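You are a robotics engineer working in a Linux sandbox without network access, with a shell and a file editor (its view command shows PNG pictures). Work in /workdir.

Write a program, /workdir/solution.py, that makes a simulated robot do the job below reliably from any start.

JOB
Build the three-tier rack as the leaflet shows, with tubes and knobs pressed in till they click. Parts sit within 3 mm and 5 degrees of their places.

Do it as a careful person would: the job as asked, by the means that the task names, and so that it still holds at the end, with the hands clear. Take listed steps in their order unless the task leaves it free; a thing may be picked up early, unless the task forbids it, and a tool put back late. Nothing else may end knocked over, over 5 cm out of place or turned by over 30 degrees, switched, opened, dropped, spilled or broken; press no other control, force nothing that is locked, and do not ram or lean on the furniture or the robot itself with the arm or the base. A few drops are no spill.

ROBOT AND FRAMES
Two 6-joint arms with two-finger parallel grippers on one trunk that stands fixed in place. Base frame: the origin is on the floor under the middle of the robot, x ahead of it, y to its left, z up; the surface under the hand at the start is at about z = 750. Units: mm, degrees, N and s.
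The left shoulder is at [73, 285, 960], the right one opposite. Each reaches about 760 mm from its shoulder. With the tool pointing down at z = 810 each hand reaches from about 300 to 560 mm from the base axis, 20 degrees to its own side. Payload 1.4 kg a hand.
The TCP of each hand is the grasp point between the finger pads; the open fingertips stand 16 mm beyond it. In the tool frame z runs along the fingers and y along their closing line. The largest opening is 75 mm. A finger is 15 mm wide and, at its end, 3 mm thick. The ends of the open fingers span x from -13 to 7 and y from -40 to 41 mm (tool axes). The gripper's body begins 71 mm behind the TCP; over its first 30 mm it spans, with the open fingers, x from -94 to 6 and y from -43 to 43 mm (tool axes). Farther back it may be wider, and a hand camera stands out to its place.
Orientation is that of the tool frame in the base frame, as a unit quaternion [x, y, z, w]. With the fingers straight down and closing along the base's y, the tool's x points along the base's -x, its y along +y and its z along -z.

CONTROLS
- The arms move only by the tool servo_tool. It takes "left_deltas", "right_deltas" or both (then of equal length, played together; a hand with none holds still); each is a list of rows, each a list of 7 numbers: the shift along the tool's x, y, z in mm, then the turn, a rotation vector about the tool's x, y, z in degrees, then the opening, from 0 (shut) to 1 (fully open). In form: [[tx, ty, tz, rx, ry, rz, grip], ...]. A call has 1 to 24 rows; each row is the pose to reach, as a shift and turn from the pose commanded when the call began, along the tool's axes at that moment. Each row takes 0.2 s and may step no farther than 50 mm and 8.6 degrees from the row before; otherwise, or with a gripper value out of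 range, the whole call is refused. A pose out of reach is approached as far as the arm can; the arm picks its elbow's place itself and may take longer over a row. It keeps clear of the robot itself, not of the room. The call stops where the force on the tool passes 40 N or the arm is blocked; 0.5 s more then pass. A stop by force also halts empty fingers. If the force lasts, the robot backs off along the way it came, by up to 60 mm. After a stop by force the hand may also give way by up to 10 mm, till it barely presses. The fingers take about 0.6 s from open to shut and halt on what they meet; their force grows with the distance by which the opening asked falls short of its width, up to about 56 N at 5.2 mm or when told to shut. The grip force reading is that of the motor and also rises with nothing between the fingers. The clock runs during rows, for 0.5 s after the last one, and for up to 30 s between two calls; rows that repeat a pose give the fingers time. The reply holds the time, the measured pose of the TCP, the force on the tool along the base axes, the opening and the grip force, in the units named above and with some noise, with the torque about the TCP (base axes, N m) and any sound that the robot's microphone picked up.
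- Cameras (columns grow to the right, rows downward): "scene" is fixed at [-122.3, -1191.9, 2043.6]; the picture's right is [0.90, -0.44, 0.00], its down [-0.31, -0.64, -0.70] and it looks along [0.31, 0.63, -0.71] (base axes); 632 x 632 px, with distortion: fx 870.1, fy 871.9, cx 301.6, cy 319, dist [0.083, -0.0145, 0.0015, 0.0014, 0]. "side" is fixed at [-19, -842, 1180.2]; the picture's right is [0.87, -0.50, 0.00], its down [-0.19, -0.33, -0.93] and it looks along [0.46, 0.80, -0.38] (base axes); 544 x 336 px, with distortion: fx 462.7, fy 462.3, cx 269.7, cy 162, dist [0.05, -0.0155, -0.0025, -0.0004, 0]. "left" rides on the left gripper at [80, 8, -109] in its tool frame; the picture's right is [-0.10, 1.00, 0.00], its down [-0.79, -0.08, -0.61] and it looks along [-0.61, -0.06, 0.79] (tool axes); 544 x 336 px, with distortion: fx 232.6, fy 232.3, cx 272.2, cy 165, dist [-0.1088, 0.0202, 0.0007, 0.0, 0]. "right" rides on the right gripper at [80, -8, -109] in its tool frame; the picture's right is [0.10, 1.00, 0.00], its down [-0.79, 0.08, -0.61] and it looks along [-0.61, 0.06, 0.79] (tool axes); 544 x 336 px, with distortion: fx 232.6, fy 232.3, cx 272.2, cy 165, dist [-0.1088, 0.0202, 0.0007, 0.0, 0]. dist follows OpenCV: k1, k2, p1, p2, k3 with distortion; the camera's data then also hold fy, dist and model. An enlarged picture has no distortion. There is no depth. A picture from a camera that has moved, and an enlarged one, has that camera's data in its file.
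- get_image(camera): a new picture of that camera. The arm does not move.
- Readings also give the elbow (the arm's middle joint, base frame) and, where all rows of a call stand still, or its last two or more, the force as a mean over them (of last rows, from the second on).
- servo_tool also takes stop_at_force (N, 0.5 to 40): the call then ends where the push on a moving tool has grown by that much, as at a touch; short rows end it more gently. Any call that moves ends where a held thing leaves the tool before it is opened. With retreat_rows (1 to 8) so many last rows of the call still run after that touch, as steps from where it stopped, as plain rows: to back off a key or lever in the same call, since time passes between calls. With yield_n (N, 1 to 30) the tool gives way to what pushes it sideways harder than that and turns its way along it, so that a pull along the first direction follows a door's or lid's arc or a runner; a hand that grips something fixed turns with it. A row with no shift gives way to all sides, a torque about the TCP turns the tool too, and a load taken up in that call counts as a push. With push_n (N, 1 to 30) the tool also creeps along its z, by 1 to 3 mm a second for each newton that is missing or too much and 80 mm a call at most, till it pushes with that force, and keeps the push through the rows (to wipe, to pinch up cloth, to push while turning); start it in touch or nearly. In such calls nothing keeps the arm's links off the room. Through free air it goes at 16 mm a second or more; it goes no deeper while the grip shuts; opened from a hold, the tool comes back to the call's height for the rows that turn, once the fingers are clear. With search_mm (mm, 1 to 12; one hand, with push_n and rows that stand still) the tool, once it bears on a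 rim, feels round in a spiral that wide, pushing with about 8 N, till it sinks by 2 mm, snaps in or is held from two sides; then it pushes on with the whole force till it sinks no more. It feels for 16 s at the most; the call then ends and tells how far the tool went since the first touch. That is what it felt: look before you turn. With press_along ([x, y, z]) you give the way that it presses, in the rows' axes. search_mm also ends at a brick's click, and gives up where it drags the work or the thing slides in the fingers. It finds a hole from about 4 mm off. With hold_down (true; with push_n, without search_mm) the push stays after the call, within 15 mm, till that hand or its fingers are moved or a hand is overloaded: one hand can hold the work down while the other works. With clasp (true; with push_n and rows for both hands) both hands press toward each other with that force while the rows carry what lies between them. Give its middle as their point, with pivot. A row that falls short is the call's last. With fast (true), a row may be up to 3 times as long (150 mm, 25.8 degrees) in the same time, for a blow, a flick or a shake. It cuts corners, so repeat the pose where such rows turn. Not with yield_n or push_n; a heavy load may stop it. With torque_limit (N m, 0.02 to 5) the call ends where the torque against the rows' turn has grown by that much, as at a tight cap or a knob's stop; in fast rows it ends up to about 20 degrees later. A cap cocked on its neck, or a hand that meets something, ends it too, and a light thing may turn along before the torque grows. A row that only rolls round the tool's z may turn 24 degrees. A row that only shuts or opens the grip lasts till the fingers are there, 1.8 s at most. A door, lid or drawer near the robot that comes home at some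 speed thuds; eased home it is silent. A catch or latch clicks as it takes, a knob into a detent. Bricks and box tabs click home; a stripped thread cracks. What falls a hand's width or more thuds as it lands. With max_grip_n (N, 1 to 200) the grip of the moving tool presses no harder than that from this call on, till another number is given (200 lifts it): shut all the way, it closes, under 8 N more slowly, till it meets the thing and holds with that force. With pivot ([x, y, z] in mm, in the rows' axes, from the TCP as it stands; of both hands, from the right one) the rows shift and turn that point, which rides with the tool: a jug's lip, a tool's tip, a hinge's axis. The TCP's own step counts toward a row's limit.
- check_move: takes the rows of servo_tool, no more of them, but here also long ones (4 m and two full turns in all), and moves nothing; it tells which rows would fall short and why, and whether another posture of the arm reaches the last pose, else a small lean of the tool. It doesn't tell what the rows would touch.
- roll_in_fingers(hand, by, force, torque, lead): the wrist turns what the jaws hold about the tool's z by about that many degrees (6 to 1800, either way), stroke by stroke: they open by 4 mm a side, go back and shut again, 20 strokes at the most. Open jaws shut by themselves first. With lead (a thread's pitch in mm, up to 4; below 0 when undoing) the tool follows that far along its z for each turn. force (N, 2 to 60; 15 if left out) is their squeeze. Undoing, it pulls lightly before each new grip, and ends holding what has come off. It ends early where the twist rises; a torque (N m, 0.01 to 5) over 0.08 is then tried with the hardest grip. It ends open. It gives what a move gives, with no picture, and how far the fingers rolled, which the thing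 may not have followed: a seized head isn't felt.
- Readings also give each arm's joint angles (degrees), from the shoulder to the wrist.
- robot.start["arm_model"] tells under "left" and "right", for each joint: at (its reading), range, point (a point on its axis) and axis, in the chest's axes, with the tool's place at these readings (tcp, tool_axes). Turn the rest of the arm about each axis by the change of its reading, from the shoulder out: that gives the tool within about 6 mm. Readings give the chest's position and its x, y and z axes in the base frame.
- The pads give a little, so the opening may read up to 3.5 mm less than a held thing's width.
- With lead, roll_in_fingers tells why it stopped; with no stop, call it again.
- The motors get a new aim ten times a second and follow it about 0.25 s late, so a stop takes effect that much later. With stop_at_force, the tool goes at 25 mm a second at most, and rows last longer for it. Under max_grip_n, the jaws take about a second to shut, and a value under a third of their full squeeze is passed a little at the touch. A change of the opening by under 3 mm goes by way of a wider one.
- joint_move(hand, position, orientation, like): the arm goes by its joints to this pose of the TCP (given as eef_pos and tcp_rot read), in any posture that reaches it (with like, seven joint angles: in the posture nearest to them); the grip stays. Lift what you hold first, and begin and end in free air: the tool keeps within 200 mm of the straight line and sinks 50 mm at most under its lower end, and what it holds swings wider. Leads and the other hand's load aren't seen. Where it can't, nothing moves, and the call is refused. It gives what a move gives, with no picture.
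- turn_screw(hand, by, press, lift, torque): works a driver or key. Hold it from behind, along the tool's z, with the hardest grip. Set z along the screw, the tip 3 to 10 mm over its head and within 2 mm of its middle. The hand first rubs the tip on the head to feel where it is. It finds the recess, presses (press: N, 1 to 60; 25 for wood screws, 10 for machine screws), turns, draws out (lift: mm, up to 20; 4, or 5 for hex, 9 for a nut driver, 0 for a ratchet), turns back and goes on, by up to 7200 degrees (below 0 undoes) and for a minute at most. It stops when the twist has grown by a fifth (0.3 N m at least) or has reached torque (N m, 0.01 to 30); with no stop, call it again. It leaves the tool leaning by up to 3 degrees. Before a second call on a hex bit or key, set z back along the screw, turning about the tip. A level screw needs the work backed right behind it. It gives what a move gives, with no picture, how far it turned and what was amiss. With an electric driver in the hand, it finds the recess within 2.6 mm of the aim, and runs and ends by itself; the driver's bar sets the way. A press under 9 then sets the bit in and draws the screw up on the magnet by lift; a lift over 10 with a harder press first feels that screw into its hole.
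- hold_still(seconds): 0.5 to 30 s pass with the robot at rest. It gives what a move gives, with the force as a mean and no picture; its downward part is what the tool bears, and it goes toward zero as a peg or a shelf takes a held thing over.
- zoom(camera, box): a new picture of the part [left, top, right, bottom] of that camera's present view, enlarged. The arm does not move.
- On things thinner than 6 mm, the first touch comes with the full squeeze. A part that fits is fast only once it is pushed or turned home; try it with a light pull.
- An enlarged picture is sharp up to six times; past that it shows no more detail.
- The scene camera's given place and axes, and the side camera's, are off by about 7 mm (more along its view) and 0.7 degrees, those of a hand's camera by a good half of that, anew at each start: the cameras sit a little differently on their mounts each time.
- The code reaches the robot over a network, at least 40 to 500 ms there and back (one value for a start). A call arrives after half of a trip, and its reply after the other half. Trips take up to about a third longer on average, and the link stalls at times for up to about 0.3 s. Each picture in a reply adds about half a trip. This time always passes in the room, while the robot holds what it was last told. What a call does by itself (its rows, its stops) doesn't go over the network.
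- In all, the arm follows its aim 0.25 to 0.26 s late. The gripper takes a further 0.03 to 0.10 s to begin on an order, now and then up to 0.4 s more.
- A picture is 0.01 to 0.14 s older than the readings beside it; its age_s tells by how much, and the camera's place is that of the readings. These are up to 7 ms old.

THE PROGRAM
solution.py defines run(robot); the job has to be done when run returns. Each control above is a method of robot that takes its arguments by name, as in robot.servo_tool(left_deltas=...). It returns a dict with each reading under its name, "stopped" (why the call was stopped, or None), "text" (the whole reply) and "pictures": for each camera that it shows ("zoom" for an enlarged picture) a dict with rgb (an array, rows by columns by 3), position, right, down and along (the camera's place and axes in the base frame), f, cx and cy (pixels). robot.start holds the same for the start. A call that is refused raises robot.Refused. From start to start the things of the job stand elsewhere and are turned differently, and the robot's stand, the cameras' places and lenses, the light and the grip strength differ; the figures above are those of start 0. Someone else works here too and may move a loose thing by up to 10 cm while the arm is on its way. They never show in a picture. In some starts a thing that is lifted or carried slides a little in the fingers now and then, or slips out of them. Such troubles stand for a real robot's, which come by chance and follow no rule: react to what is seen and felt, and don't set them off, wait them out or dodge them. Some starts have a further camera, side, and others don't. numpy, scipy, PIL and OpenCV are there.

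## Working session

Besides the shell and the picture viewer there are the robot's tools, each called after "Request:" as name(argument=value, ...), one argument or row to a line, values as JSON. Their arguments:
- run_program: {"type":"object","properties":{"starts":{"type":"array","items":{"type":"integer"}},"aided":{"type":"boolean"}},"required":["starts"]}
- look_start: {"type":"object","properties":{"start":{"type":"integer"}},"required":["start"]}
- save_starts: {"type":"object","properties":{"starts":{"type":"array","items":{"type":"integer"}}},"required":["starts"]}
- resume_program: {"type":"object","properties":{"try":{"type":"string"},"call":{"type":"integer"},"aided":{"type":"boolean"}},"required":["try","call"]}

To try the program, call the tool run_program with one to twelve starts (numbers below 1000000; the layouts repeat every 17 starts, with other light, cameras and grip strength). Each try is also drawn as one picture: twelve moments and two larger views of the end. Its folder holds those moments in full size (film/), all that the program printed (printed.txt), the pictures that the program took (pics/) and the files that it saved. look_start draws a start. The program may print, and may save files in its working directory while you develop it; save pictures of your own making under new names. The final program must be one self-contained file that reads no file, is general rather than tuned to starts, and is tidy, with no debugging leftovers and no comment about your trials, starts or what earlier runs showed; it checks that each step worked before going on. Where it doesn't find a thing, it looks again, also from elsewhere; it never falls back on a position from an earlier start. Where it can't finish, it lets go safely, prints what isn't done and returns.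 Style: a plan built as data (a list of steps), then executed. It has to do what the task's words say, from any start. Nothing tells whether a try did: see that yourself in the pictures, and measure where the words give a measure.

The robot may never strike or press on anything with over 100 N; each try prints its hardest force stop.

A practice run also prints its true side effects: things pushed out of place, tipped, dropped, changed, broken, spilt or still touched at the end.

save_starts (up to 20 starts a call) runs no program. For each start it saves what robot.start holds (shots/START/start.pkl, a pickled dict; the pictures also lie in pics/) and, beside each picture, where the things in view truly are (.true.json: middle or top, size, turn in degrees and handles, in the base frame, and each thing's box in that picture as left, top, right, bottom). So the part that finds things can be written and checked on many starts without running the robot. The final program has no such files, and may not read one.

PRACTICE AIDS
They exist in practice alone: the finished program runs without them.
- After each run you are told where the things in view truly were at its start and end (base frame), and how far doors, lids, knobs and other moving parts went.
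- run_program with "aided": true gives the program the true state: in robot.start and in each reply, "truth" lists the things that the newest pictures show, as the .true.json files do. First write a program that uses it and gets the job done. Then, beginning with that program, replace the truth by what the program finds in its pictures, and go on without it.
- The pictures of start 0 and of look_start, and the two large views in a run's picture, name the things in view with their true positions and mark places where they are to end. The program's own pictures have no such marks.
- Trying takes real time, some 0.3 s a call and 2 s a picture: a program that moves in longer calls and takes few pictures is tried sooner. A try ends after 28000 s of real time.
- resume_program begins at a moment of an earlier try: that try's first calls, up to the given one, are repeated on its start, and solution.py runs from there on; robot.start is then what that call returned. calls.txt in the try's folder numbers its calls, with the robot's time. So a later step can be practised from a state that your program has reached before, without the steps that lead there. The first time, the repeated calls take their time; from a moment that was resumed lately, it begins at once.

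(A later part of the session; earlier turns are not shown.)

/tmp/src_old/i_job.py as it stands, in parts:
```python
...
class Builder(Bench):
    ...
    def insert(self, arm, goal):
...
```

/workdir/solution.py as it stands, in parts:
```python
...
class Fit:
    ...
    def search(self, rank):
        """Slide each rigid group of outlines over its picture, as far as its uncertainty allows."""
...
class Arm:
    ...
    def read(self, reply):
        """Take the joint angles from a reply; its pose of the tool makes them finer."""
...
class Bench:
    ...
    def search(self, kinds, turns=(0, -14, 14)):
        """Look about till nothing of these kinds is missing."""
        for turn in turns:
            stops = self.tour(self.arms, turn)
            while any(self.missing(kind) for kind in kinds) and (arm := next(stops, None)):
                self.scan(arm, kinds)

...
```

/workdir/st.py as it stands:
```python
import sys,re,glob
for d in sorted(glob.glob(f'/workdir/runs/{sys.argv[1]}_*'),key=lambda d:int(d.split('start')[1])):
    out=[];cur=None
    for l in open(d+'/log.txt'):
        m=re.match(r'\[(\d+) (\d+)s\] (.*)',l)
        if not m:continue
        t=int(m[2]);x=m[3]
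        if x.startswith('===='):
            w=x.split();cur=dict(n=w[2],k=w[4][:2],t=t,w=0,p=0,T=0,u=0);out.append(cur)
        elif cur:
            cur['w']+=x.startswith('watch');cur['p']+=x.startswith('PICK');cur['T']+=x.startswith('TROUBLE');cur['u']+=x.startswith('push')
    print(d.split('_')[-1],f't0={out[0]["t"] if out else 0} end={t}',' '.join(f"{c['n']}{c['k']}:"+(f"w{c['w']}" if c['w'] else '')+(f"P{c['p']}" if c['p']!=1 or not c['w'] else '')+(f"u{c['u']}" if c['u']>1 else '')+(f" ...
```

Request:
run_program(
  starts=[18,19,21,23,24,25,28,31,32,33],
)

```text
start 18: the program ran to its end; ended at 1151 s after 739 calls; force stops 0; side effects: none; picture: runs/018_start18/film.png
truly, at the start (base frame, mm): green bottom tray middle [441.0, 100.0, 773.0], turned 14.0 degrees; pink middle tray middle [581.0, 456.0, 775.0], turned 174.0 degrees; cream top tray middle [326.0, 357.0, 777.0], turned -49.0 degrees; hanging cup middle [319.0, 601.0, 774.0], turned -78.0 degrees; hanging cup middle [232.0, 54.0, 774.0], turned 67.0 degrees; tray divider middle [295.0, -80.0, 781.0], turned -90.0 degrees; tray divider middle [295.0, -150.0, 781.0], turned -90.0 degrees; tray divider middle [295.0, -220.0, 781.0], turned -90.0 degrees; rack tube middle [510.0, -66.0, 808.0], turned 90.0 degrees; rack tube middle [510.0, -122.0, 808.0], turned 90.0 degrees; rack tube middle [510.0, -178.0, 808.0], turned 90.0 degrees; rack tube middle [510.0, -234.0, 808.0], turned 90.0 degrees; rack tube middle [455.0, -66.0, 808.0], turned 90.0 degrees; rack tube middle [455.0, -122.0, 808.0], turned 90.0 degrees; rack tube middle [455.0, -178.0, 808.0], turned 90.0 degrees; rack tube middle [455.0, -234.0, 808.0], turned 90.0 degrees
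truly, at the end (base frame, mm): green bottom tray middle [363.0, 83.0, 773.0], turned -31.0 degrees; pink middle tray middle [362.0, 83.0, 890.0], turned 149.0 degrees; cream top tray middle [362.0, 82.0, 1003.0], turned -31.0 degrees; hanging cup middle [592.0, 49.0, 774.0], turned 119.0 degrees; hanging cup middle [394.0, 201.0, 774.0], turned -32.0 degrees; tray divider middle [363.0, 83.0, 898.0], turned -32.0 degrees; tray divider middle [295.0, -150.0, 781.0], turned -90.0 degrees; tray divider middle [363.0, 84.0, 785.0], turned -31.0 degrees; rack tube middle [310.0, 161.0, 833.0], turned 139.0 degrees; rack tube middle [270.0, 94.0, 833.0], turned 139.0 degrees; rack tube middle [310.0, 161.0, 946.0], turned 139.0 degrees; rack tube middle [269.0, 94.0, 946.0], turned 139.0 degrees; rack tube middle [456.0, 71.0, 833.0], turned 100.0 degrees; rack tube middle [415.0, 5.0, 833.0], turned 120.0 degrees; rack tube middle [456.0, 71.0, 946.0], turned 120.0 degrees; rack tube middle [415.0, 5.0, 946.0], turned 119.0 degrees
Starting over: the fingers did not close on the divider
Starting over: the divider is not where it was
Starting over: the divider is not where it was
Starting over: the divider is not where it was
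Starting over: the divider is not where it was
Starting over: the divider is not where it was
Starting over: the divider is not where it was
Giving up: the divider did not get to its place
Not in place: divider (tier 3), knob (tier 3), knob (tier 3), knob (tier 3), knob (tier 3), cup (tier 3), cup (tier 3)
step 17 calls 739 sim 1151s cpu 174s mem 296

start 19: the simulator could not run this start; take another

start 21: the program ran to its end; ended at 1119 s after 768 calls; force stops 7, the hardest at 57 N; side effects: none; picture: runs/018_start21/film.png
truly, at the start (base frame, mm): green bottom tray middle [504.0, -7.0, 773.0], turned -71.0 degrees; pink middle tray middle [590.0, 317.0, 777.0], turned -6.0 degrees; cream top tray middle [400.0, 265.0, 777.0], turned -90.0 degrees; hanging cup middle [356.0, 41.0, 774.0], turned 42.0 degrees; hanging cup middle [248.0, 165.0, 780.0], turned 61.0 degrees; tray divider middle [345.0, -230.0, 781.0], turned -90.0 degrees; tray divider middle [345.0, -300.0, 781.0], turned -90.0 degrees; tray divider middle [345.0, -370.0, 781.0], turned -90.0 degrees; rack tube middle [560.0, -216.0, 808.0], turned 90.0 degrees; rack tube middle [560.0, -272.0, 808.0], turned 90.0 degrees; rack tube middle [560.0, -328.0, 808.0], turned 90.0 degrees; rack tube middle [560.0, -384.0, 808.0], turned 90.0 degrees; rack tube middle [505.0, -216.0, 808.0], turned 90.0 degrees; rack tube middle [505.0, -272.0, 808.0], turned 90.0 degrees; rack tube middle [505.0, -328.0, 808.0], turned 90.0 degrees; rack tube middle [505.0, -384.0, 808.0], turned 90.0 degrees
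truly, at the end (base frame, mm): green bottom tray middle [381.0, 30.0, 773.0], turned -2.0 degrees; pink middle tray middle [381.0, 31.0, 890.0], turned -2.0 degrees; cream top tray middle [381.0, 31.0, 1003.0], turned -2.0 degrees; hanging cup middle [306.0, -121.0, 774.0], turned 90.0 degrees; hanging cup middle [451.0, 109.0, 774.0], turned -17.0 degrees; tray divider middle [382.0, 31.0, 785.0], turned -2.0 degrees; tray divider middle [381.0, 30.0, 898.0], turned -2.0 degrees; tray divider middle [380.0, 30.0, 1011.0], turned -2.0 degrees; rack tube middle [468.0, 66.0, 833.0], turned 149.0 degrees; rack tube middle [465.0, -12.0, 833.0], turned 169.0 degrees; rack tube middle [468.0, 66.0, 946.0], turned 168.0 degrees; rack tube middle [465.0, -12.0, 946.0], turned 169.0 degrees; rack tube middle [297.0, 73.0, 833.0], turned 168.0 degrees; rack tube middle [295.0, -5.0, 833.0], turned -172.0 degrees; rack tube middle [297.0, 73.0, 946.0], turned -172.0 degrees; rack tube middle [294.0, -5.0, 946.0], turned -152.0 degrees
Starting over: the fingers did not close on the cup
Starting over: the fingers did not close on the cup
Starting over: stopped in row 4 (right hand): the force on the tool passed its limit at 40 N (the readings are from after the stop); the commanded pose is now the measured one
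Starting over: stopped in row 9 (right hand): the arm was blocked; the commanded pose is now the measured one
Starting over: stopped in row 4 (right hand): the force on the tool passed its limit at 40 N (the readings are from after the stop); the commanded pose is now the measured one
Starting over: stopped in row 3 (right hand): the force on the tool passed its limit at 40 N (the readings are from after the stop); the commanded pose is now the measured one
Starting over: stopped in row 3 (right hand): the force on the tool passed its limit at 48 N (the readings are from after the stop); the commanded pose is now the measured one
Giving up: the cup did not get to its place
Clearing the hands again: stopped in row 3 (right hand): the force on the tool passed its limit at 55 N (the readings are from after the stop); the commanded pose is now the measured one
Clearing the hands again: stopped in row 3 (right hand): the force on the tool passed its limit at 47 N (the readings are from after the stop); the commanded pose is now the measured one
Clearing the hands again: stopped in row 3 (right hand): the force on the tool passed its limit at 57 N (the readings are from after the stop); the commanded pose is now the measured one
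Not in place: cup (tier 3), cup (tier 3)
step 22 calls 768 sim 1119s cpu 135s mem 246

start 23: the program ran to its end; ended at 1156 s after 818 calls; force stops 1, the hardest at 40 N; side effects: none; picture: runs/018_start23/film.png
truly, at the start (base frame, mm): green bottom tray middle [483.0, 63.0, 773.0], turned 139.0 degrees; pink middle tray middle [547.0, 381.0, 777.0], turned -93.0 degrees; cream top tray middle [337.0, 318.0, 777.0], turned -19.0 degrees; hanging cup middle [392.0, 479.0, 782.0], turned -1.0 degrees; hanging cup middle [516.0, 218.0, 774.0], turned 131.0 degrees; tray divider middle [345.0, -130.0, 781.0], turned -90.0 degrees; tray divider middle [345.0, -200.0, 781.0], turned -90.0 degrees; tray divider middle [345.0, -270.0, 781.0], turned -90.0 degrees; rack tube middle [560.0, -116.0, 808.0], turned 90.0 degrees; rack tube middle [560.0, -172.0, 808.0], turned 90.0 degrees; rack tube middle [560.0, -228.0, 808.0], turned 90.0 degrees; rack tube middle [560.0, -284.0, 808.0], turned 90.0 degrees; rack tube middle [505.0, -116.0, 808.0], turned 90.0 degrees; rack tube middle [505.0, -172.0, 808.0], turned 90.0 degrees; rack tube middle [505.0, -228.0, 808.0], turned 90.0 degrees; rack tube middle [505.0, -284.0, 808.0], turned 90.0 degrees
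truly, at the end (base frame, mm): green bottom tray middle [328.0, 34.0, 773.0], turned 150.0 degrees; pink middle tray middle [327.0, 34.0, 890.0], turned 150.0 degrees; cream top tray middle [337.0, 318.0, 777.0], turned -19.0 degrees; hanging cup middle [392.0, 479.0, 782.0], turned -1.0 degrees; hanging cup middle [496.0, -9.0, 774.0], turned 151.0 degrees; tray divider middle [326.0, 34.0, 898.0], turned -30.0 degrees; tray divider middle [327.0, 34.0, 785.0], turned -30.0 degrees; tray divider middle [345.0, -270.0, 781.0], turned -90.0 degrees; rack tube middle [560.0, -116.0, 808.0], turned 90.0 degrees; rack tube middle [382.0, -42.0, 833.0], turned 99.0 degrees; rack tube middle [421.0, 25.0, 946.0], turned 139.0 degrees; rack tube middle [381.0, -42.0, 946.0], turned 120.0 degrees; rack tube middle [421.0, 25.0, 833.0], turned 119.0 degrees; rack tube middle [273.0, 111.0, 833.0], turned 139.0 degrees; rack tube middle [234.0, 43.0, 833.0], turned 160.0 degrees; rack tube middle [273.0, 111.0, 946.0], turned 139.0 degrees
Starting over: stopped in row 2 (left hand): the force on the tool passed its limit at 40 N (the readings are from after the stop); the commanded pose is now the measured one
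Starting over: the cup is not where it was
Starting over: the tube is not where it was
Starting over: the tube is not where it was
Starting over: there is no way to take a tube to its place
Starting over: there is no way to take a tube to its place
Starting over: there is no way to take a tube to its place
Starting over: there is no way to take a tube to its place
Starting over: there is no way to take a tube to its place
Giving up: the tube did not get to its place
Not in place: tube (tier 2), cream tray (tier 2), divider (tier 3), knob (tier 3), knob (tier 3), knob (tier 3), knob (tier 3), cup (tier 3), cup (tier 3)
step 15 calls 818 sim 1156s cpu 280s mem 264

start 24: the simulator could not run this start; take another

start 25: the program ran to its end; ended at 1090 s after 954 calls; force stops 0; side effects: rack divider0 is still touched; picture: runs/018_start25/film.png
truly, at the start (base frame, mm): green bottom tray middle [445.0, 33.0, 773.0], turned 0.0 degrees; pink middle tray middle [508.0, 288.0, 777.0], turned -93.0 degrees; cream top tray middle [368.0, 296.0, 777.0], turned -93.0 degrees; hanging cup middle [235.0, 164.0, 778.0], turned -78.0 degrees; hanging cup middle [292.0, 93.0, 774.0], turned 82.0 degrees; tray divider middle [288.0, -182.0, 781.0], turned -90.0 degrees; tray divider middle [288.0, -252.0, 781.0], turned -90.0 degrees; tray divider middle [288.0, -322.0, 781.0], turned -90.0 degrees; rack tube middle [503.0, -168.0, 808.0], turned 90.0 degrees; rack tube middle [503.0, -224.0, 808.0], turned 90.0 degrees; rack tube middle [503.0, -280.0, 808.0], turned 90.0 degrees; rack tube middle [503.0, -336.0, 808.0], turned 90.0 degrees; rack tube middle [448.0, -168.0, 808.0], turned 90.0 degrees; rack tube middle [448.0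, -224.0, 808.0], turned 90.0 degrees; rack tube middle [448.0, -280.0, 808.0], turned 90.0 degrees; rack tube middle [448.0, -336.0, 808.0], turned 90.0 degrees
truly, at the end (base frame, mm): green bottom tray middle [280.0, -14.0, 773.0], turned -32.0 degrees; pink middle tray middle [508.0, 288.0, 777.0], turned -93.0 degrees; cream top tray middle [368.0, 296.0, 777.0], turned -93.0 degrees; hanging cup middle [502.0, -69.0, 774.0], turned 151.0 degrees; hanging cup middle [412.0, 534.0, 774.0], turned 149.0 degrees; tray divider middle [279.0, -11.0, 865.0], turned -32.0 degrees; tray divider middle [255.0, 1.0, 778.0], turned 53.0 degrees; tray divider middle [288.0, -322.0, 781.0], turned -90.0 degrees; rack tube middle [503.0, -168.0, 808.0], turned 90.0 degrees; rack tube middle [503.0, -224.0, 808.0], turned 90.0 degrees; rack tube middle [503.0, -280.0, 808.0], turned 90.0 degrees; rack tube middle [503.0, -336.0, 808.0], turned 90.0 degrees; rack tube middle [448.0, -168.0, 808.0], turned 90.0 degrees; rack tube middle [448.0, -224.0, 808.0], turned 90.0 degrees; rack tube middle [448.0, -280.0, 808.0], turned 90.0 degrees; rack tube middle [448.0, -336.0, 808.0], turned 90.0 degrees
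Starting over: the divider and its seat are not both to be seen
Starting over: the divider does not go in
Starting over: the divider does not go in
Starting over: the divider does not go in
Starting over: the divider does not go in
Starting over: the divider does not go all the way in
Starting over: the divider does not go all the way in
Giving up: the divider did not get to its place
Clearing the hands again: there is no place to put the divider down
Clearing the hands again: the right hand cannot reach that far
Clearing the hands again: there is no place to put the divider down
Not in place: divider (tier 1), tube (tier 1), tube (tier 1), tube (tier 1), tube (tier 1), pink tray (tier 1), divider (tier 2), tube (tier 2), tube (tier 2), tube (tier 2), tube (tier 2), cream tray (tier 2), divider (tier 3), knob (tier 3), knob (tier 3), knob (tier 3), knob (tier 3), cup (tier 3), cup (tier 3)
step 5 calls 954 sim 1090s cpu 198s mem 281

start 28: the program ran to its end; ended at 1054 s after 850 calls; force stops 0; side effects: none; picture: runs/018_start28/film.png
truly, at the start (base frame, mm): green bottom tray middle [419.0, -27.0, 773.0], turned -139.0 degrees; pink middle tray middle [530.0, 255.0, 777.0], turned -91.0 degrees; cream top tray middle [390.0, 257.0, 777.0], turned -91.0 degrees; hanging cup middle [397.0, 420.0, 774.0], turned -174.0 degrees; hanging cup middle [260.0, 57.0, 774.0], turned -105.0 degrees; tray divider middle [345.0, -230.0, 781.0], turned -90.0 degrees; tray divider middle [345.0, -300.0, 781.0], turned -90.0 degrees; tray divider middle [345.0, -370.0, 781.0], turned -90.0 degrees; rack tube middle [560.0, -216.0, 808.0], turned 90.0 degrees; rack tube middle [560.0, -272.0, 808.0], turned 90.0 degrees; rack tube middle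 [560.0, -328.0, 808.0], turned 90.0 degrees; rack tube middle [560.0, -384.0, 808.0], turned 90.0 degrees; rack tube middle [505.0, -216.0, 808.0], turned 90.0 degrees; rack tube middle [505.0, -272.0, 808.0], turned 90.0 degrees; rack tube middle [505.0, -328.0, 808.0], turned 90.0 degrees; rack tube middle [505.0, -384.0, 808.0], turned 90.0 degrees
truly, at the end (base frame, mm): green bottom tray middle [348.0, 3.0, 773.0], turned 151.0 degrees; pink middle tray middle [347.0, 3.0, 890.0], turned 151.0 degrees; cream top tray middle [347.0, 3.0, 1003.0], turned -29.0 degrees; hanging cup middle [428.0, -40.0, 1000.0], turned 151.0 degrees; hanging cup middle [266.0, 47.0, 1000.0], turned -29.0 degrees; tray divider middle [346.0, 4.0, 1011.0], turned -29.0 degrees; tray divider middle [348.0, 4.0, 785.0], turned -29.0 degrees; tray divider middle [347.0, 4.0, 898.0], turned -29.0 degrees; rack tube middle [292.0, 79.0, 833.0], turned 140.0 degrees; rack tube middle [254.0, 11.0, 833.0], turned 160.0 degrees; rack tube middle [291.0, 79.0, 946.0], turned 140.0 degrees; rack tube middle [253.0, 11.0, 946.0], turned 160.0 degrees; rack tube middle [441.0, -4.0, 833.0], turned 99.0 degrees; rack tube middle [403.0, -73.0, 833.0], turned 120.0 degrees; rack tube middle [441.0, -4.0, 946.0], turned 120.0 degrees; rack tube middle [403.0, -72.0, 946.0], turned 141.0 degrees
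The rack is built.
step 24 calls 850 sim 1054s cpu 117s mem 270

start 31: the program ran to its end; ended at 893 s after 809 calls; force stops 0; side effects: rack divider2 is still touched; picture: runs/018_start31/film.png
truly, at the start (base frame, mm): green bottom tray middle [482.0, 51.0, 773.0], turned 179.0 degrees; pink middle tray middle [536.0, 381.0, 777.0], turned 176.0 degrees; cream top tray middle [348.0, 399.0, 777.0], turned 87.0 degrees; hanging cup middle [318.0, -9.0, 774.0], turned -82.0 degrees; hanging cup middle [282.0, 180.0, 779.0], turned -53.0 degrees; tray divider middle [295.0, -180.0, 781.0], turned -90.0 degrees; tray divider middle [295.0, -250.0, 781.0], turned -90.0 degrees; tray divider middle [295.0, -320.0, 781.0], turned -90.0 degrees; rack tube middle [510.0, -166.0, 808.0], turned 90.0 degrees; rack tube middle [510.0, -222.0, 808.0], turned 90.0 degrees; rack tube middle [510.0, -278.0, 808.0], turned 90.0 degrees; rack tube middle [510.0, -334.0, 808.0], turned 90.0 degrees; rack tube middle [455.0, -166.0, 808.0], turned 90.0 degrees; rack tube middle [455.0, -222.0, 808.0], turned 90.0 degrees; rack tube middle [455.0, -278.0, 808.0], turned 90.0 degrees; rack tube middle [455.0, -334.0, 808.0], turned 90.0 degrees
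truly, at the end (base frame, mm): green bottom tray middle [285.0, 37.0, 773.0], turned 166.0 degrees; pink middle tray middle [536.0, 381.0, 777.0], turned 176.0 degrees; cream top tray middle [348.0, 399.0, 777.0], turned 87.0 degrees; hanging cup middle [406.0, 544.0, 774.0], turned 90.0 degrees; hanging cup middle [212.0, -94.0, 773.0], turned 165.0 degrees; tray divider middle [295.0, -180.0, 781.0], turned -90.0 degrees; tray divider middle [252.0, 44.0, 776.0], turned -89.0 degrees; tray divider middle [288.0, 40.0, 843.0], turned -14.0 degrees; rack tube middle [510.0, -166.0, 808.0], turned 90.0 degrees; rack tube middle [510.0, -222.0, 808.0], turned 90.0 degrees; rack tube middle [510.0, -278.0, 808.0], turned 90.0 degrees; rack tube middle [510.0, -334.0, 808.0], turned 90.0 degrees; rack tube middle [455.0, -166.0, 808.0], turned 90.0 degrees; rack tube middle [455.0, -222.0, 808.0], turned 90.0 degrees; rack tube middle [455.0, -278.0, 808.0], turned 90.0 degrees; rack tube middle [455.0, -334.0, 808.0], turned 90.0 degrees
Starting over: the cup is not where it was
Starting over: the fingers did not close on the cup
Starting over: the cup is not where it was
Starting over: the divider and its seat are not both to be seen
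Starting over: the divider does not go all the way in
Starting over: the divider and its seat are not both to be seen
Starting over: the divider and its seat are not both to be seen
Starting over: the divider and its seat are not both to be seen
Starting over: the divider does not go all the way in
Starting over: the divider does not go all the way in
Giving up: the divider did not get to its place
Clearing the hands again: there is no place to put the divider down
Clearing the hands again: there is no place to put the divider down
Clearing the hands again: there is no place to put the divider down
Not in place: divider (tier 1), tube (tier 1), tube (tier 1), tube (tier 1), tube (tier 1), pink tray (tier 1), divider (tier 2), tube (tier 2), tube (tier 2), tube (tier 2), tube (tier 2), cream tray (tier 2), divider (tier 3), knob (tier 3), knob (tier 3), knob (tier 3), knob (tier 3), cup (tier 3), cup (tier 3)
step 5 calls 809 sim 893s cpu 161s mem 296

start 32: the simulator could not run this start; take another

start 33: the program ran to its end; ended at 1174 s after 924 calls; force stops 0; side effects: none; picture: runs/018_start33/film.png
truly, at the start (base frame, mm): green bottom tray middle [392.0, 27.0, 773.0], turned -100.0 degrees; pink middle tray middle [616.0, 358.0, 776.0], turned -13.0 degrees; cream top tray middle [402.0, 321.0, 777.0], turned -89.0 degrees; hanging cup middle [269.0, 395.0, 782.0], turned -169.0 degrees; hanging cup middle [273.0, 155.0, 774.0], turned -120.0 degrees; tray divider middle [345.0, -180.0, 781.0], turned -90.0 degrees; tray divider middle [345.0, -250.0, 781.0], turned -90.0 degrees; tray divider middle [345.0, -320.0, 781.0], turned -90.0 degrees; rack tube middle [560.0, -166.0, 808.0], turned 90.0 degrees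; rack tube middle [560.0, -222.0, 808.0], turned 90.0 degrees; rack tube middle [560.0, -278.0, 808.0], turned 90.0 degrees; rack tube middle [560.0, -334.0, 808.0], turned 90.0 degrees; rack tube middle [505.0, -166.0, 808.0], turned 90.0 degrees; rack tube middle [505.0, -222.0, 808.0], turned 90.0 degrees; rack tube middle [505.0, -278.0, 808.0], turned 90.0 degrees; rack tube middle [505.0, -334.0, 808.0], turned 90.0 degrees
truly, at the end (base frame, mm): green bottom tray middle [364.0, -2.0, 773.0], turned -46.0 degrees; pink middle tray middle [364.0, -2.0, 890.0], turned -46.0 degrees; cream top tray middle [363.0, -2.0, 1003.0], turned 134.0 degrees; hanging cup middle [299.0, 64.0, 1000.0], turned -46.0 degrees; hanging cup middle [428.0, -67.0, 1000.0], turned 134.0 degrees; tray divider middle [363.0, -1.0, 1011.0], turned -46.0 degrees; tray divider middle [364.0, -2.0, 785.0], turned -46.0 degrees; tray divider middle [364.0, -1.0, 898.0], turned -46.0 degrees; rack tube middle [452.0, -36.0, 833.0], turned 104.0 degrees; rack tube middle [277.0, 32.0, 833.0], turned 144.0 degrees; rack tube middle [451.0, -36.0, 946.0], turned 124.0 degrees; rack tube middle [395.0, -90.0, 946.0], turned 125.0 degrees; rack tube middle [332.0, 87.0, 833.0], turned 124.0 degrees; rack tube middle [396.0, -90.0, 833.0], turned 104.0 degrees; rack tube middle [332.0, 86.0, 946.0], turned 145.0 degrees; rack tube middle [276.0, 32.0, 946.0], turned 144.0 degrees
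Starting over: the divider and its seat are not both to be seen
The rack is built.
step 24 calls 924 sim 1174s cpu 130s mem 240
```

```bash
cd /workdir; python3 st.py 018 2>&1 | tail -12; ls runs/018_start19 2>&1| head; awk '/STEP 5 /,0' runs/018_start25/log.txt | cut -c1-230 | head -60
```

```text
start18 t0=128 end=1151 0cu:P1 2gr:P1 3cu:P3 4kn:P1 5di:w6 6tu:w7 7tu:w5 8tu:w5 9tu:w5 10pi:w7 11di:w7 12tu:w4 13tu:w5 14tu:w5 15tu:w4 16cr:w7 17di:P7T7
start19 t0=119 end=1652 1kn:P1 2gr:P1 3cu:P3 5di:w7 6tu:w8 7tu:w5 8tu:w5 9tu:w7P2 10pi:w6 11di:w10 12tu:w7 13tu:w5 14tu:w7 15tu:w5 16cr:w6 17di:w8 18kn:w5 19kn:w6 20kn:w5 21kn:w4 22cu:w19P3T2 23cu:P1T3
start21 t0=128 end=1119 0cu:P1 1kn:P1 2gr:P1 3cu:P1 5di:w5 6tu:w4 7tu:w4 8tu:w4 9tu:w4 10pi:w6 11di:w9 12tu:w4 13tu:w4 14tu:w4 15tu:w4 16cr:w6 17di:w6 18kn:w6 19kn:w5 20kn:w4 21kn:w5 22cu:P3T2
start23 t0=200 end=1156 2gr:P1 3cu:P3T2 4kn:P3 5di:w12 6tu:w5 7tu:w7 8tu:w8 9tu:w7 10pi:w10 11di:w15 12tu:w6 13tu:w6P2 14tu:w6 15tu:P2T7
start24 t0=165 end=1528 0cu:P1 1kn:P2T2 2gr:P1 3cu:P1 5di:w7P2 6tu:w5 7tu:w5P2 8tu:w4 9tu:w6 10pi:w5 11di:w9T1 12tu:w4 13tu:w6 14tu:w5 15tu:w6 16cr:w5 17di:w8P2 18kn:w4 19kn:w6 20kn:P1T1
start25 t0=100 end=1083 0cu:P1 1kn:P1 2gr:P1 3cu:P7 4kn:P1 5di:w163P2T7
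start28 t0=110 end=1054 0cu:P2 2gr:P1 3cu:P4 5di:w6 6tu:w5 7tu:w6 8tu:w5 9tu:w5 10pi:w7 11di:w5 12tu:w6 13tu:w5 14tu:w5 15tu:w7 16cr:w5 17di:w7 18kn:w5 19kn:w4 20kn:w4 21kn:w6 22cu:w7 23cu:w6
start31 t0=111 end=889 0cu:P1 2gr:P1 3cu:P5T3 5di:w139P2T7
start32 t0=156 end=1816 1kn:P1 2gr:P2 3cu:P1 5di:w8T1 6tu:w7 7tu:w5 8tu:w4 9tu:w5 10pi:w6 11di:w5 12tu:w4 13tu:w4 14tu:w4 15tu:w4 16cr:w5 17di:w9 18kn:w4 19kn:w5 20kn:w5 21kn:w5 22cu:w6 23cu:w4P2T3
start33 t0=174 end=1174 2gr:P1 3cu:P2 5di:w9T1 6tu:w4 7tu:w4 8tu:w4 9tu:w5 10pi:w6 11di:w6P2 12tu:w5 13tu:w6 14tu:w4 15tu:w6 16cr:w6 17di:w7 18kn:w5 19kn:w5 20kn:w6 21kn:w7 22cu:w6 23cu:w6
f001.jpg
f002.jpg
f004.jpg
f005.jpg
f006.jpg
f007.jpg
f008.jpg
f009.jpg
f010.jpg
f011.jpg
[268 402s] ======== STEP 5 fill_seat divider 0
[268 402s] PICK divider at [ 289.  -250.2  780.7] right cost 0.4 pick [ 287.4 -250.2  796.6] hd 1 lean 12 place [ 298.9    0.8  801.3] hd 60 lean 12 seat
[269 406s] travel right [ 283.3 -246.9  896.4] hd 0 lean 12 miss [  4.1  -3.2 -34.9]
[270 407s] grip right 22 21.7 miss [  3.9  -2.9 -34.3  -1.   -0.2   0.6]
[271 407s]   fit226 r0 0.03s s0.9 divider 0.71[0.73/150] [ 288.9 -249.9  759.4] col 0.65
[276 412s]   fit227 r0 0.04s s1.2 divider 0.74[0.76/147] [ 290.5 -250.2  758.1] col 0.68
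[277 414s] grip right 0 2.9 miss [-3.7  1.  -0.6  0.3  0.3 -0.1]
[280 417s]   fit228 r0 0.03s s1.8 divider 0.68[0.71/80] [ 303.4 -250.9  824.1] col 0.64
[280 417s] picked True open 2.9 inhand [ 0.5 -3.2 -2.1 -0.2  0.4 -0.3]
[281 420s] travel right [ 300.2    5.6  895.2] hd 59 lean 13 miss [ -0.5  -1.8 -39.3]
[282 425s] travel left [ 235.5  177.8  922.8] hd 29 lean 3 miss [ 1.4 -0.2  1.4]
[284 425s]   fit229 r0 0.16s s2.6 divider 0.81[0.93/89, 0.72/81] green 0.80[0.80/358, 0.81/466] [ 300.6    7.1  853.1] col 0.97
[284 425s] watch 2 [[ 1.6 -4.1 90.9] [-0.4 -4.1 92.7]] rot [-1.   0.4 -1.2] miss [  0.4  -2.1 -39.3] inhand [ 0.1 -0.7  3.2 -0.2 -0.2  0.1] aim [ 0.  0.]
[288 428s]   fit230 r0 0.17s s0.7 divider 0.84[0.92/112, 0.78/81] green 0.84[0.83/368, 0.84/493] [ 298.2    7.2  838.1] col 0.97
[288 428s] watch 2 [[ 3.4 -2.9 76.1] [ 2.3 -2.9 77.6]] rot [-0.9 -0.2 -0.7] miss [  0.6  -3.3 -40.9] inhand [ 0.1 -0.9  2.9 -0.2 -0.3  0.2] aim [ 0.  0.]
[292 431s]   fit231 r0 0.17s s0.4 divider 0.89[0.97/119, 0.82/81] green 0.84[0.84/414, 0.84/506] [ 296.5    2.7  825.7] col 0.96
[292 431s] watch 2 [[  2.3   1.8  64.6] [  2.    1.8  64.3]] rot [ 0.2  0.2 -0.2] miss [  2.7   0.4 -28.9] inhand [ 0.1 -0.8  2.8 -0.  -0.3  0.3] aim [ 0.  0.]
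[296 435s]   fit232 r0 0.18s s0.2 divider 0.86[0.93/123, 0.79/81] green 0.84[0.85/420, 0.84/496] [294.   -1.9 815.8] col 0.97
[296 435s] watch 2 [[  1.8   6.9  55.5] [  1.9   6.9  53.6]] rot [ 1.1 -0.3  0. ] miss [  4.7   4.3 -18.8] inhand [ 0.1 -0.9  2.8  0.  -0.3  0.3] aim [ 0.  0.]
[300 438s]   fit233 r0 0.17s s0.2 divider 0.86[0.93/122, 0.80/81] green 0.83[0.86/392, 0.81/475] [289.6  -7.7 805. ] col 0.96
[300 438s] watch 2 [[  2.8  14.   45.5] [  2.8  14.1  41.7]] rot [ 2.2 -0.3  0. ] miss [ 8.5  9.6 -8.2] inhand [ 0.1 -0.9  2.8  0.  -0.3  0.3] aim [ 0.  0.]
[304 441s]   fit234 r0 0.24s s0.3 divider 0.85[0.92/122, 0.79/81] green 0.85[0.85/372, 0.85/469] [290.9  -5.3 797.9] col 0.95
[304 441s] watch 2 [[  2.7  11.3  38.2] [  2.7  11.3  34.8]] rot [ 2.  -0.5 -0. ] miss [ 7.2  7.2 -1.1] inhand [ 0.1 -0.9  3.   0.  -0.3  0.3] aim [ 0.  0.]
[307 444s]   fit235 r0 0.24s s2.3 divider 0.87[0.96/119, 0.78/81] green 0.38[0.46/328, 0.33/460] [288.9  -9.  791.5] col 0.95
[307 444s]   fit236 r1 0.29s s2.7 divider 0.42[0.38/119, 0.50/75] green 0.38[0.43/332, 0.35/461] [291.9  -4.  790.4] col 0.87
[307 444s]   fit237 r0 0.25s s9.0 divider 0.87[0.95/119, 0.79/82] green 0.85[0.87/308, 0.85/465] [287.9  -9.8 791.8] col 0.95
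[307 444s]   fit238 r0 0.24s s9.0 divider 0.87[0.96/119, 0.79/82] green 0.85[0.87/308, 0.85/465] [288.   -9.8 791.8] col 0.95
[307 444s] watch 2 [[  2.8  10.7  36.1] [  2.6  11.9  21.3]] rot [ 8.7 -0.2 -0.1] miss [  8.8   9.4 -12.6] inhand [ 0.1 -1.   2.4 -0.8 -0.2  0.2] aim [ 0.  0.]
[312 450s]   fit239 r0 0.34s s3.9 divider 0.85[0.93/118, 0.77/78] green 0.42[0.45/415, 0.39/477] [293.1  -5.4 804.8] col 0.96
[312 450s]   fit240 r1 0.34s s7.4 divider 0.80[0.86/122, 0.75/78] green 0.53[0.59/411, 0.49/476] [294.   -4.2 803.3] col 0.96
[312 450s]   fit241 r0 0.27s s8.0 divider 0.77[0.92/121, 0.57/78] green 0.84[0.87/409, 0.82/478] [294.2  -3.8 803. ] col 0.96
[312 450s]   fit242 r0 0.28s s8.0 divider 0.77[0.92/121, 0.57/78] green 0.84[0.86/409, 0.82/478] [294.2  -3.8 803. ] col 0.96
[312 450s] watch 2 [[  0.8   8.2  38.7] [  0.7   8.4  44.5]] rot [-3.4  0.1 -0.1] miss [ 4.3  3.1 -2.6] inhand [ 0.1 -0.4  2.7 -1.2 -0.4  0.3] aim [-1.6 -2. ]
[316 454s]   fit243 r0 0.16s s0.9 divider 0.86[0.92/122, 0.80/79] green 0.83[0.81/406, 0.86/478] [ 300.1    2.4  796.4] col 0.95
[316 454s] watch 2 [[-1.8  0.1 35. ] [-1.1  0.1 34.9]] rot [ 0.  -0.2  0.4] miss [ 1.1  1.3  0.5] inhand [ 0.1 -0.7  2.9 -1.  -0.3  0.3] aim [-1.6 -2. ]
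[320 457s]   fit244 r0 0.17s s0.2 divider 0.84[0.90/122, 0.80/81] green 0.82[0.80/397, 0.84/481] [ 300.2    3.6  795.9] col 0.95
[320 457s] watch 2 [[-1.1 -0.8 34.5] [-0.7 -0.8 34.5]] rot [-0.  -0.1  0.2] miss [ 0.8  0.4  1.3] inhand [ 0.1 -0.8  2.9 -0.9 -0.3  0.2] aim [-1.6 -2. ]
[324 460s]   fit245 r0 0.21s s0.2 divider 0.83[0.89/123, 0.80/81] green 0.85[0.84/400, 0.87/482] [ 300.6    3.8  796.9] col 0.95
[324 460s] watch 2 [[-1.2 -1.4 35.6] [-1.  -1.4 35.5]] rot [ 0.1 -0.   0.1] miss [ 0.9  0.4  0.1] inhand [ 0.1 -0.9  2.9 -0.8 -0.3  0.2] aim [-1.6 -2. ]
[327 463s]   fit246 r0 0.17s s0.8 divider 0.85[0.92/120, 0.79/81] green 0.84[0.81/386, 0.87/477] [ 301.     4.6  792.9] col 0.96
[327 463s] watch 2 [[-1.1 -1.8 31.3] [-1.  -1.8 32. ]] rot [-0.4  0.   0.1] miss [  0.8  -0.2 -11.8] inhand [ 0.1 -0.8  2.9 -0.8 -0.3  0.2] aim [-1.6 -2. ]
[332 468s]   fit247 r0 0.14s s0.5 divider 0.84[0.89/123, 0.81/81] green 0.84[0.83/401, 0.86/480] [ 300.1    2.7  796.6] col 0.96
[332 468s] watch 2 [[-1.1  0.1 35.7] [-1.5  0.1 34.7]] rot [ 0.6  0.1 -0.3] miss [ 0.5  0.7  0.2] inhand [ 0.1 -0.9  2.9 -0.8 -0.3  0.2] aim [-1.5 -0.9]
[335 470s]   fit248 r0 0.16s s1.0 divider 0.82[0.90/120, 0.75/81] green 0.83[0.80/387, 0.86/478] [ 301.5    4.7  793. ] col 0.96
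[335 470s] watch 2 [[-1.3 -1.7 31.3] [-1.8 -1.7 31.9]] rot [-0.3  0.3 -0.3] miss [ -0.3  -1.  -11.8] inhand [ 0.1 -0.8  2.9 -0.8 -0.2  0.2] aim [-1.5 -0.9]
[340 475s]   fit249 r0 0.21s s2.3 divider 0.87[0.96/123, 0.77/82] green 0.82[0.81/395, 0.83/482] [ 298.     4.4  793.4] col 0.96
[340 475s] watch 2 [[ 1.5 -0.2 31.8] [ 1.2 -0.2 32.4]] rot [-0.3  0.  -0.2] miss [ 1.3 -0.4  0.2] inhand [ 0.1 -1.1  6.4 -0.2 -0.2  0.2] aim [-0.   0.1]
[344 478s]   fit250 r0 0.16s s0.2 divider 0.86[0.94/124, 0.79/82] green 0.83[0.80/401, 0.86/484] [ 298.6    3.   795.7] col 0.96
[344 478s] watch 2 [[  0.1   0.6  34.5] [  0.1   0.6  34.2]] rot [ 0.2  0.1  0. ] miss [ 0.5  0.4  1. ] inhand [ 0.1 -1.   6.6 -0.2 -0.2  0.2] aim [-0.   0.1]
[347 480s]   fit251 r0 0.16s s0.3 divider 0.87[0.95/123, 0.79/82] green 0.84[0.81/387, 0.86/481] [ 298.6    4.2  793.3] col 0.96
[347 480s] watch 2 [[ 0.7 -0.3 31.8] [ 0.7 -0.3 32.1]] rot [-0.2  0.   0. ] miss [  0.6  -0.7 -11. ] inhand [ 0.1 -1.1  6.5 -0.1 -0.2  0.2] aim [-0.   0.1]
[352 485s]   fit252 r0 0.14s s0.2 divider 0.87[0.95/124, 0.79/82] green 0.84[0.81/412, 0.87/484] [ 298.5    2.9  796.7] col 0.96
[352 485s] watch 2 [[  0.2   0.8  35.5] [  0.3   0.8  35.1]] rot [ 0.2 -0.   0. ] miss [ 0.3 -0.2  0.2] inhand [ 0.1 -1.1  6.5 -0.1 -0.2  0.2] aim [-0.5  0.9]
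[356 489s]   fit253 r0 0.21s s0.2 divider 0.84[0.91/122, 0.77/82] green 0.84[0.82/403, 0.86/482] [ 297.4    1.4  796.9] col 0.96
[356 489s] watch 2 [[  0.1   2.6  35.8] [  0.4   2.6  35.1]] rot [ 0.4  0.1  0.2] miss [ 1.7  0.7 -0.3] inhand [ 0.1 -1.1  6.6 -0.2 -0.3  0.3] aim [-0.5  0.9]
[360 492s]   fit254 r0 0.18s s0.1 divider 0.84[0.89/124, 0.79/82] green 0.82[0.81/403, 0.83/483] [ 297.2    2.8  797. ] col 0.96
[360 492s] watch 2 [[  1.1   1.5  35.8] [  1.2   1.5  35.4]] rot [ 0.3 -0.1  0.1] miss [ 1.4 -0.2  0.1] inhand [ 0.1 -1.   6.6 -0.3 -0.3  0.3] aim [-0.5  0.9]
[364 495s]   fit255 r0 0.16s s0.2 divider 0.85[0.92/124, 0.78/82] green 0.82[0.82/408, 0.84/484] [ 298.     2.3  797.6] col 0.96
[364 495s] watch 2 [[  0.2   1.6  36.1] [  0.4   1.6  36.2]] rot [-0.   0.2  0.1] miss [ 0.9  0.  -0.6] inhand [ 0.1 -1.1  6.6 -0.2 -0.3  0.2] aim [-0.5  0.9]
[367 498s]   fit256 r0 0.16s s0.3 divider 0.82[0.88/124, 0.75/82] green 0.82[0.81/384, 0.84/476] [ 297.6    2.7  793. ] col 0.96
```

View /workdir/runs/018_start33/film.png

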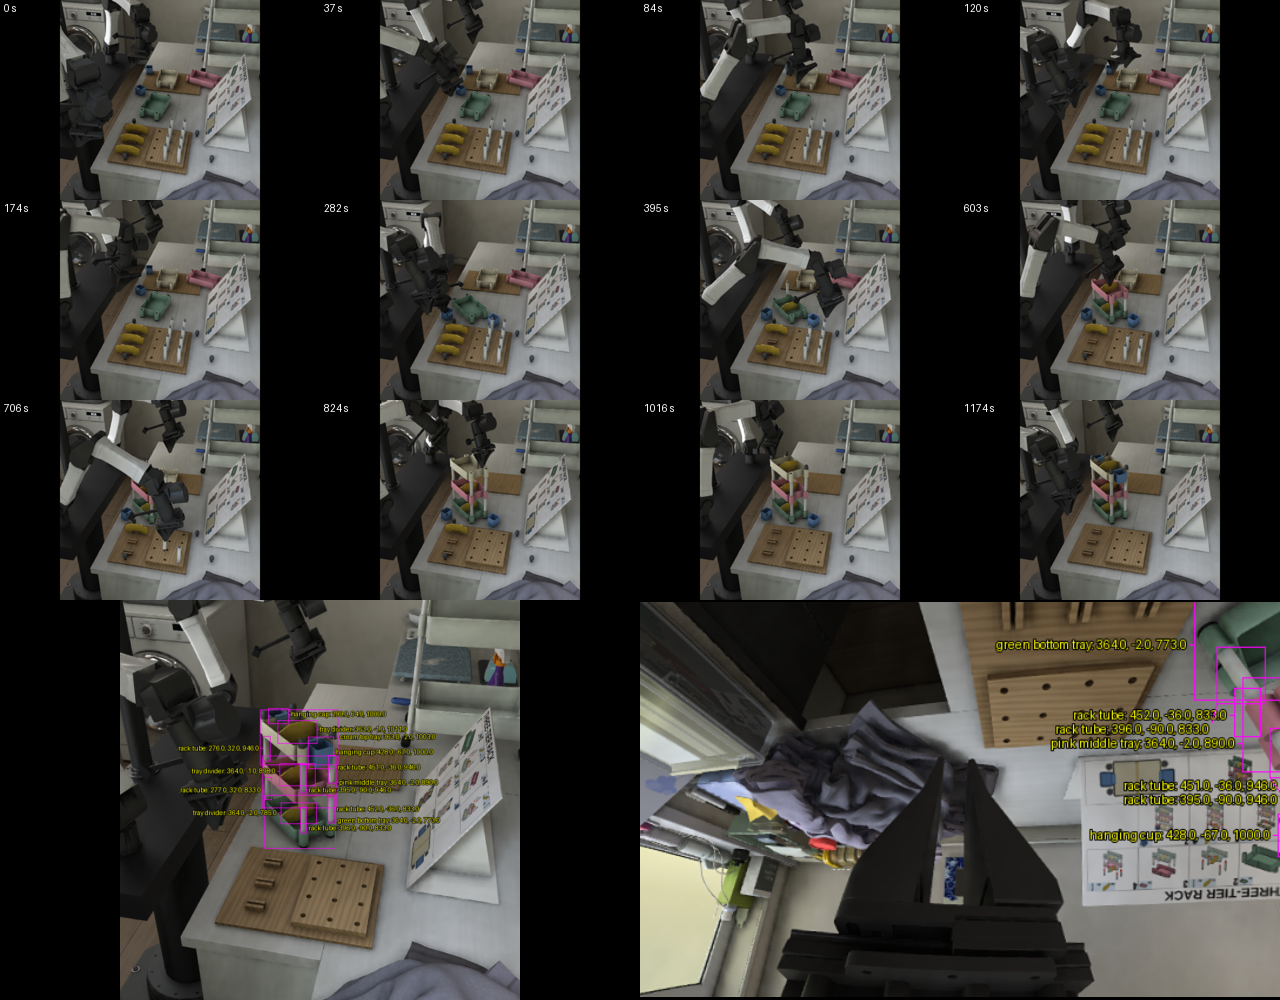

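```bash
cd /workdir; ls runs/018_start33/film | tail -5; ls runs/018_start33 | grep -v '^f[0-9]\|state'; python3 - <<'E'
import re,glob
for d in sorted(glob.glob('/workdir/runs/018_*')):
    L=open(d+'/log.txt').read().split('\n');n=0
    for i,l in enumerate(L):
        m=re.search(r'travel.*miss \[(.*)\]',l)
        if m and max(abs(float(v)) for v in m[1].split())>7:
            n+=1
            if n<=3:print(d[-7:],l[:120])
    print(d[-7:],'count',n)
E
for s in 19 24 32; do echo == $s; grep -v ' fit' runs/018_start$s/log.txt | tail -4 | cut -c1-200; ls -la --time-style=full-iso runs/018_start$s/log.txt; done; ls -la --time-style=full-iso runs/018_start33/log.txt runs/018_start33/solution.py
```

```text
07_603s.png
08_706s.png
09_824s.png
10_1016s.png
11_1174s.png
calls.txt
film
film.png
log.txt
map.png
pics
printed.txt
rec.pkl
solution.py
start18 [626 963s] travel right [ 322.9 -115.5  971. ] hd 3 lean 36 miss [ -32.8  -29.9 -111.7]
start18 [635 975s] travel right [ 324.8 -125.1  968.5] hd -0 lean 35 miss [ -32.1  -31.  -114.4]
start18 [653 1007s] travel right [ 349.9 -192.6 1041.3] hd 7 lean 11 miss [-34.1 -73.3 -57.4]
start18 count 15
start19 count 0
start21 [724 1060s] travel right [ 319.  -131.8  935.3] hd -0 lean 30 miss [-15.5  -9.7 -78.4]
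start21 count 1
start23 count 0
start24 count 0
start25 [231 333s] travel right [523.  -79.6 909.4] hd -31 lean 33 miss [ -0.5  -1.  -39.1]
start25 [244 368s] travel right [ 286.6 -364.5 1035.6] hd -16 lean 25 miss [  4.2  -0.5 -34.7]
start25 [269 406s] travel right [ 283.3 -246.9  896.4] hd 0 lean 12 miss [  4.1  -3.2 -34.9]
start25 count 11
start28 [592 740s] travel right [ 267.4  -66.2 1095.2] hd 47 lean 45 miss [-1.4 -2.   8.1]
start28 [692 863s] travel right [ 315.8  -72.5 1129.9] hd 20 lean 35 miss [-1.3 -1.1 -7.4]
start28 count 2
start31 [151 224s] travel right [ 257.5  173.8  851.4] hd 128 lean 25 miss [-0.5  3.6 11.5]
start31 [211 317s] travel right [187.7 -80.9 919.8] hd 151 lean 33 miss [  1.9  -9.8 -61.3]
start31 [219 331s] travel right [ 278.3 -249.1  918. ] hd -1 lean 11 miss [  1.5  -8.5 -56.1]
start31 count 11
start32 count 0
start33 count 0
== 19
[1219 1639s] travel right [ 296.6 -361.  1001. ] hd -15 lean 25 miss [-2.2 -1.6 -1.3]
[1220 1641s] travel left [ 313.7  328.8  986.7] hd 6 lean 4 miss [ 2.1 -1.1  0.3]
[1222 1645s] travel left [  221.1   173.3  1034.6] hd -38 lean 8 miss [ 1.2 -2.1  1.6]
[1224 1652s] travel left [  446.5   141.1  1037.6] hd -22 lean 22 miss [-0.2  2.  -0.1]
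-rw-r--r-- 1 agent agent 96297 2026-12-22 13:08:27.544928204 +0000 runs/018_start19/log.txt
== 24
[1439 1515s] travel left [  294.5   361.1  1000.6] hd 15 lean 25 miss [-1.7  1.9 -1. ]
[1440 1518s] travel right [ 298.7 -205.4  984. ] hd 22 lean 5 miss [ 1.7  2.   0.4]
[1450 1524s] travel right [ 157.9  -80.1 1084.8] hd 66 lean 21 miss [-0.8 -1.1 -0.7]
[1454 1528s] travel right [  331.9    20.5  1083.8] hd 49 lean 34 miss [-2.4  0.8 -0.5]
-rw-r--r-- 1 agent agent 117586 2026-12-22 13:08:27.668928209 +0000 runs/018_start24/log.txt
== 32
[980 1803s] travel right [ 290.3 -363.3 1002.9] hd -15 lean 25 miss [ 0.2  0.  -2.1]
[981 1806s] travel left [ 318.7  327.7  983.6] hd 6 lean 4 miss [ 1.3  0.7  1.3]
[983 1811s] travel left [ 224.   171.8  982.6] hd -38 lean 4 miss [ 2.8  0.1  1.1]
[985 1816s] travel left [ 449.2  144.1  983.7] hd -22 lean 9 miss [ 1.6 -0.2  0.1]
-rw-r--r-- 1 agent agent 88726 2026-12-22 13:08:25.944928137 +0000 runs/018_start32/log.txt
-rw-r--r-- 1 agent agent  77903 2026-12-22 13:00:09.534860171 +0000 runs/018_start33/log.txt
-rw-r--r-- 1 agent agent 114076 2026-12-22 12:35:02.441212074 +0000 runs/018_start33/solution.py
```

```bash
cd /workdir; sed -n '228,233p' runs/018_start25/calls.txt | cut -c1-400; grep -v ' fit' runs/018_start25/log.txt | grep -B8 -A3 '^\[231 ' | cut -c1-200; cat > /tmp/w/rr.py <<'E'
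import pickle,sys,numpy as np
sys.path.insert(0,'/workdir')
def load(d):
    f=open(d+'/rec.pkl','rb');R=[]
    while True:
        try:R.append(pickle.load(f))
        except Exception:return R
E
cd /tmp/w; python3 - <<'E'
from rr import *
from solution import *
R=load('/workdir/runs/018_start25')
for i in (229,230,231,232):
    n,kw,d=R[i];print(i,n,{k:v for k,v in d.items() if k!='pictures' and not k.startswith(('left','chest'))})
    for k,v in kw.items():print(k,np.array(v).round(0) if 'delt' in k else v)
E
```

```text
228 326.3 s servo_tool
229 326.4 s zoom
230 330.6 s servo_tool
231 333.4 s servo_tool
232 333.5 s zoom
233 335.6 s servo_tool
[209 302s] travel right [ 231.3  199.5  870.3] hd 142 lean 39 miss [-0.6 -0.9  1.1]
[210 303s] grip right 20 20.0 miss [-0.4 -0.8  1.3  0.   0.2 -0.1]
[217 312s] picked False open 20.0 inhand 
[217 312s] PICK cup at [ 214.5  179.6  784.7] right cost 3.2 pick [ 221.7  196.9  809.7] hd 139 lean 36 place [525.6 -82.6 793.2] hd -30 lean 26 TABLE
[218 314s] travel right [ 221.5  198.5  875.6] hd 139 lean 36 miss [ 0.2 -1.6 -1. ]
[219 315s] grip right 20 20.0 miss [ 0.5 -1.6 -0.7 -0.2 -0.1 -0.1]
[226 323s] grip right 0 1.7 miss [  0.1  -1.  -10.9  -0.4   0.    0. ]
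[229 326s] picked True open 1.4 inhand [ 3.7 -0.2 12.1  0.4  7.5  0. ]
[231 333s] travel right [523.  -79.6 909.4] hd -31 lean 33 miss [ -0.5  -1.  -39.1]
[239 343s] grip right 12 11.8 miss [  5.5   1.3 -29.   -0.   -1.1   0.4]
[243 345s] ======== STEP 4 lay_ready knob 2
[243 345s] PICK knob at [ 351.6 -134.   773. ] left cost 2.7 pick [ 349.4 -132.2  791.5] hd -40 lean 21 place [ 542.3  136.   785. ] hd -20 lean 21 TABLE
229 zoom {'stopped': None, '1.55 times; it has an f, cx and cy of its own': ''}
camera right
box [180, 4, 483, 192]
230 servo_tool {'stopped': None, 'time_s': 330.6, 'right_eef_pos': [447.3, 17.4, 964.4], 'right_tcp_rot': [-0.193, 0.956, -0.027, 0.218], 'right_force': [-6.6, -5.5, -4.2], 'right_wrist_torque': [0.05, -0.06, 0.06], 'right_opening': 1.4, 'right_grasp_force': 55.4, 'right_joint angles': [43.0, 46.7, 0.0, 43.0, 70.0, 105.6, 17.4], 'right_elbow': [212.7, -153.9, 1139.6], "right joints allow a turn about the tool's z of": [100.0, -140.0]}
right_deltas [[   4.  -11.  -27.    1.    1.    4.    0.]
 [  21.  -17.  -34.    2.    4.   11.    0.]
 [  38.  -22.  -42.    3.    6.   17.    0.]
 [  54.  -27.  -50.    5.    8.   24.    0.]
 [  70.  -31.  -59.    7.   10.   30.    0.]
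 [  86.  -34.  -68.    9.   12.   36.    0.]
 [ 101.  -38.  -76.   11.   14.   43.    0.]
 [ 116.  -40.  -86.   13.   16.   49.    0.]
 [ 131.  -43.  -95.   15.   18.   55.    0.]
 [ 146.  -44. -104.   18.   19.   62.    0.]
 [ 160.  -46. -114.   21.   21.   68.    0.]
 [ 174.  -47. -123.   23.   22.   74.    0.]
 [ 188.  -48. -133.   26.   24.   80.    0.]
 [ 202.  -49. -143.   30.   25.   86.    0.]
 [ 216.  -49. -153.   33.   26.   92.    0.]
 [ 230.  -50. -163.   37.   27.   97.    0.]
 [ 244.  -49. -173.   40.   28.  103.    0.]]
231 servo_tool {'stopped': None, 'time_s': 333.4, 'right_eef_pos': [520.2, -86.6, 909.4], 'right_tcp_rot': [0.221, 0.933, -0.091, 0.27], 'right_force': [5.3, 3.4, 0.5], 'right_wrist_torque': [0.01, 0.09, 0.05], 'right_opening': 1.4, 'right_grasp_force': 55.0, 'right_joint angles': [30.5, 46.1, 0.0, 57.5, 59.6, 119.0, 52.8], 'right_elbow': [239.7, -191.2, 1141.8], "right joints allow a turn about the tool's z of": [60.0, -180.0]}
right_deltas [[  -5.  -17.    1.    3.    0.    6.    0.]
 [ -10.  -33.    3.    5.   -0.   12.    0.]
 [ -14.  -50.    4.    8.   -0.   19.    0.]
 [ -19.  -68.    5.   11.   -1.   25.    0.]
 [ -23.  -85.    5.   13.   -1.   31.    0.]
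 [ -26. -103.    6.   16.   -2.   37.    0.]
 [ -29. -122.    6.   19.   -3.   43.    0.]
 [ -24. -122.   30.   19.   -4.   44.    0.]
 [ -18. -119.   46.   19.   -5.   45.    0.]
 [  -9. -116.   63.   19.   -5.   45.    0.]
 [  -4. -115.   72.   19.   -5.   45.    0.]]
232 zoom {'stopped': None, '1.57 times; it has an f, cx and cy of its own': ''}
camera right
box [178, 4, 478, 190]
```

```bash
cd /workdir; python3 - <<'E'
import cv2
im=cv2.imread('runs/018_start33/film/11_1174s.png');print(im.shape)
c=im[130:520,170:560]
cv2.imwrite('/tmp/w/o.png',cv2.resize((255*(c/255)**.7).astype('uint8'),None,fx=2.5,fy=2.5,interpolation=cv2.INTER_CUBIC))
E
grep "part knob" runs/018_start33/log.txt | cut -c1-100
```

```text
(400, 640, 3)
[177 174s] part knob [ 313.5 -126.   773.2] yaw -0.1 tilt 0.4 bottom 757.7
[177 174s] part knob [ 689.5 -284.8  764.2] yaw -0.1 tilt 0.8 bottom 748.6
[177 174s] part knob [ 618.5 -139.4  765. ] yaw -0.1 tilt 0.8 bottom 749.4
[177 174s] part knob [ 343.2 -354.8  773.8] yaw -0.1 tilt 0.9 bottom 758.3
```

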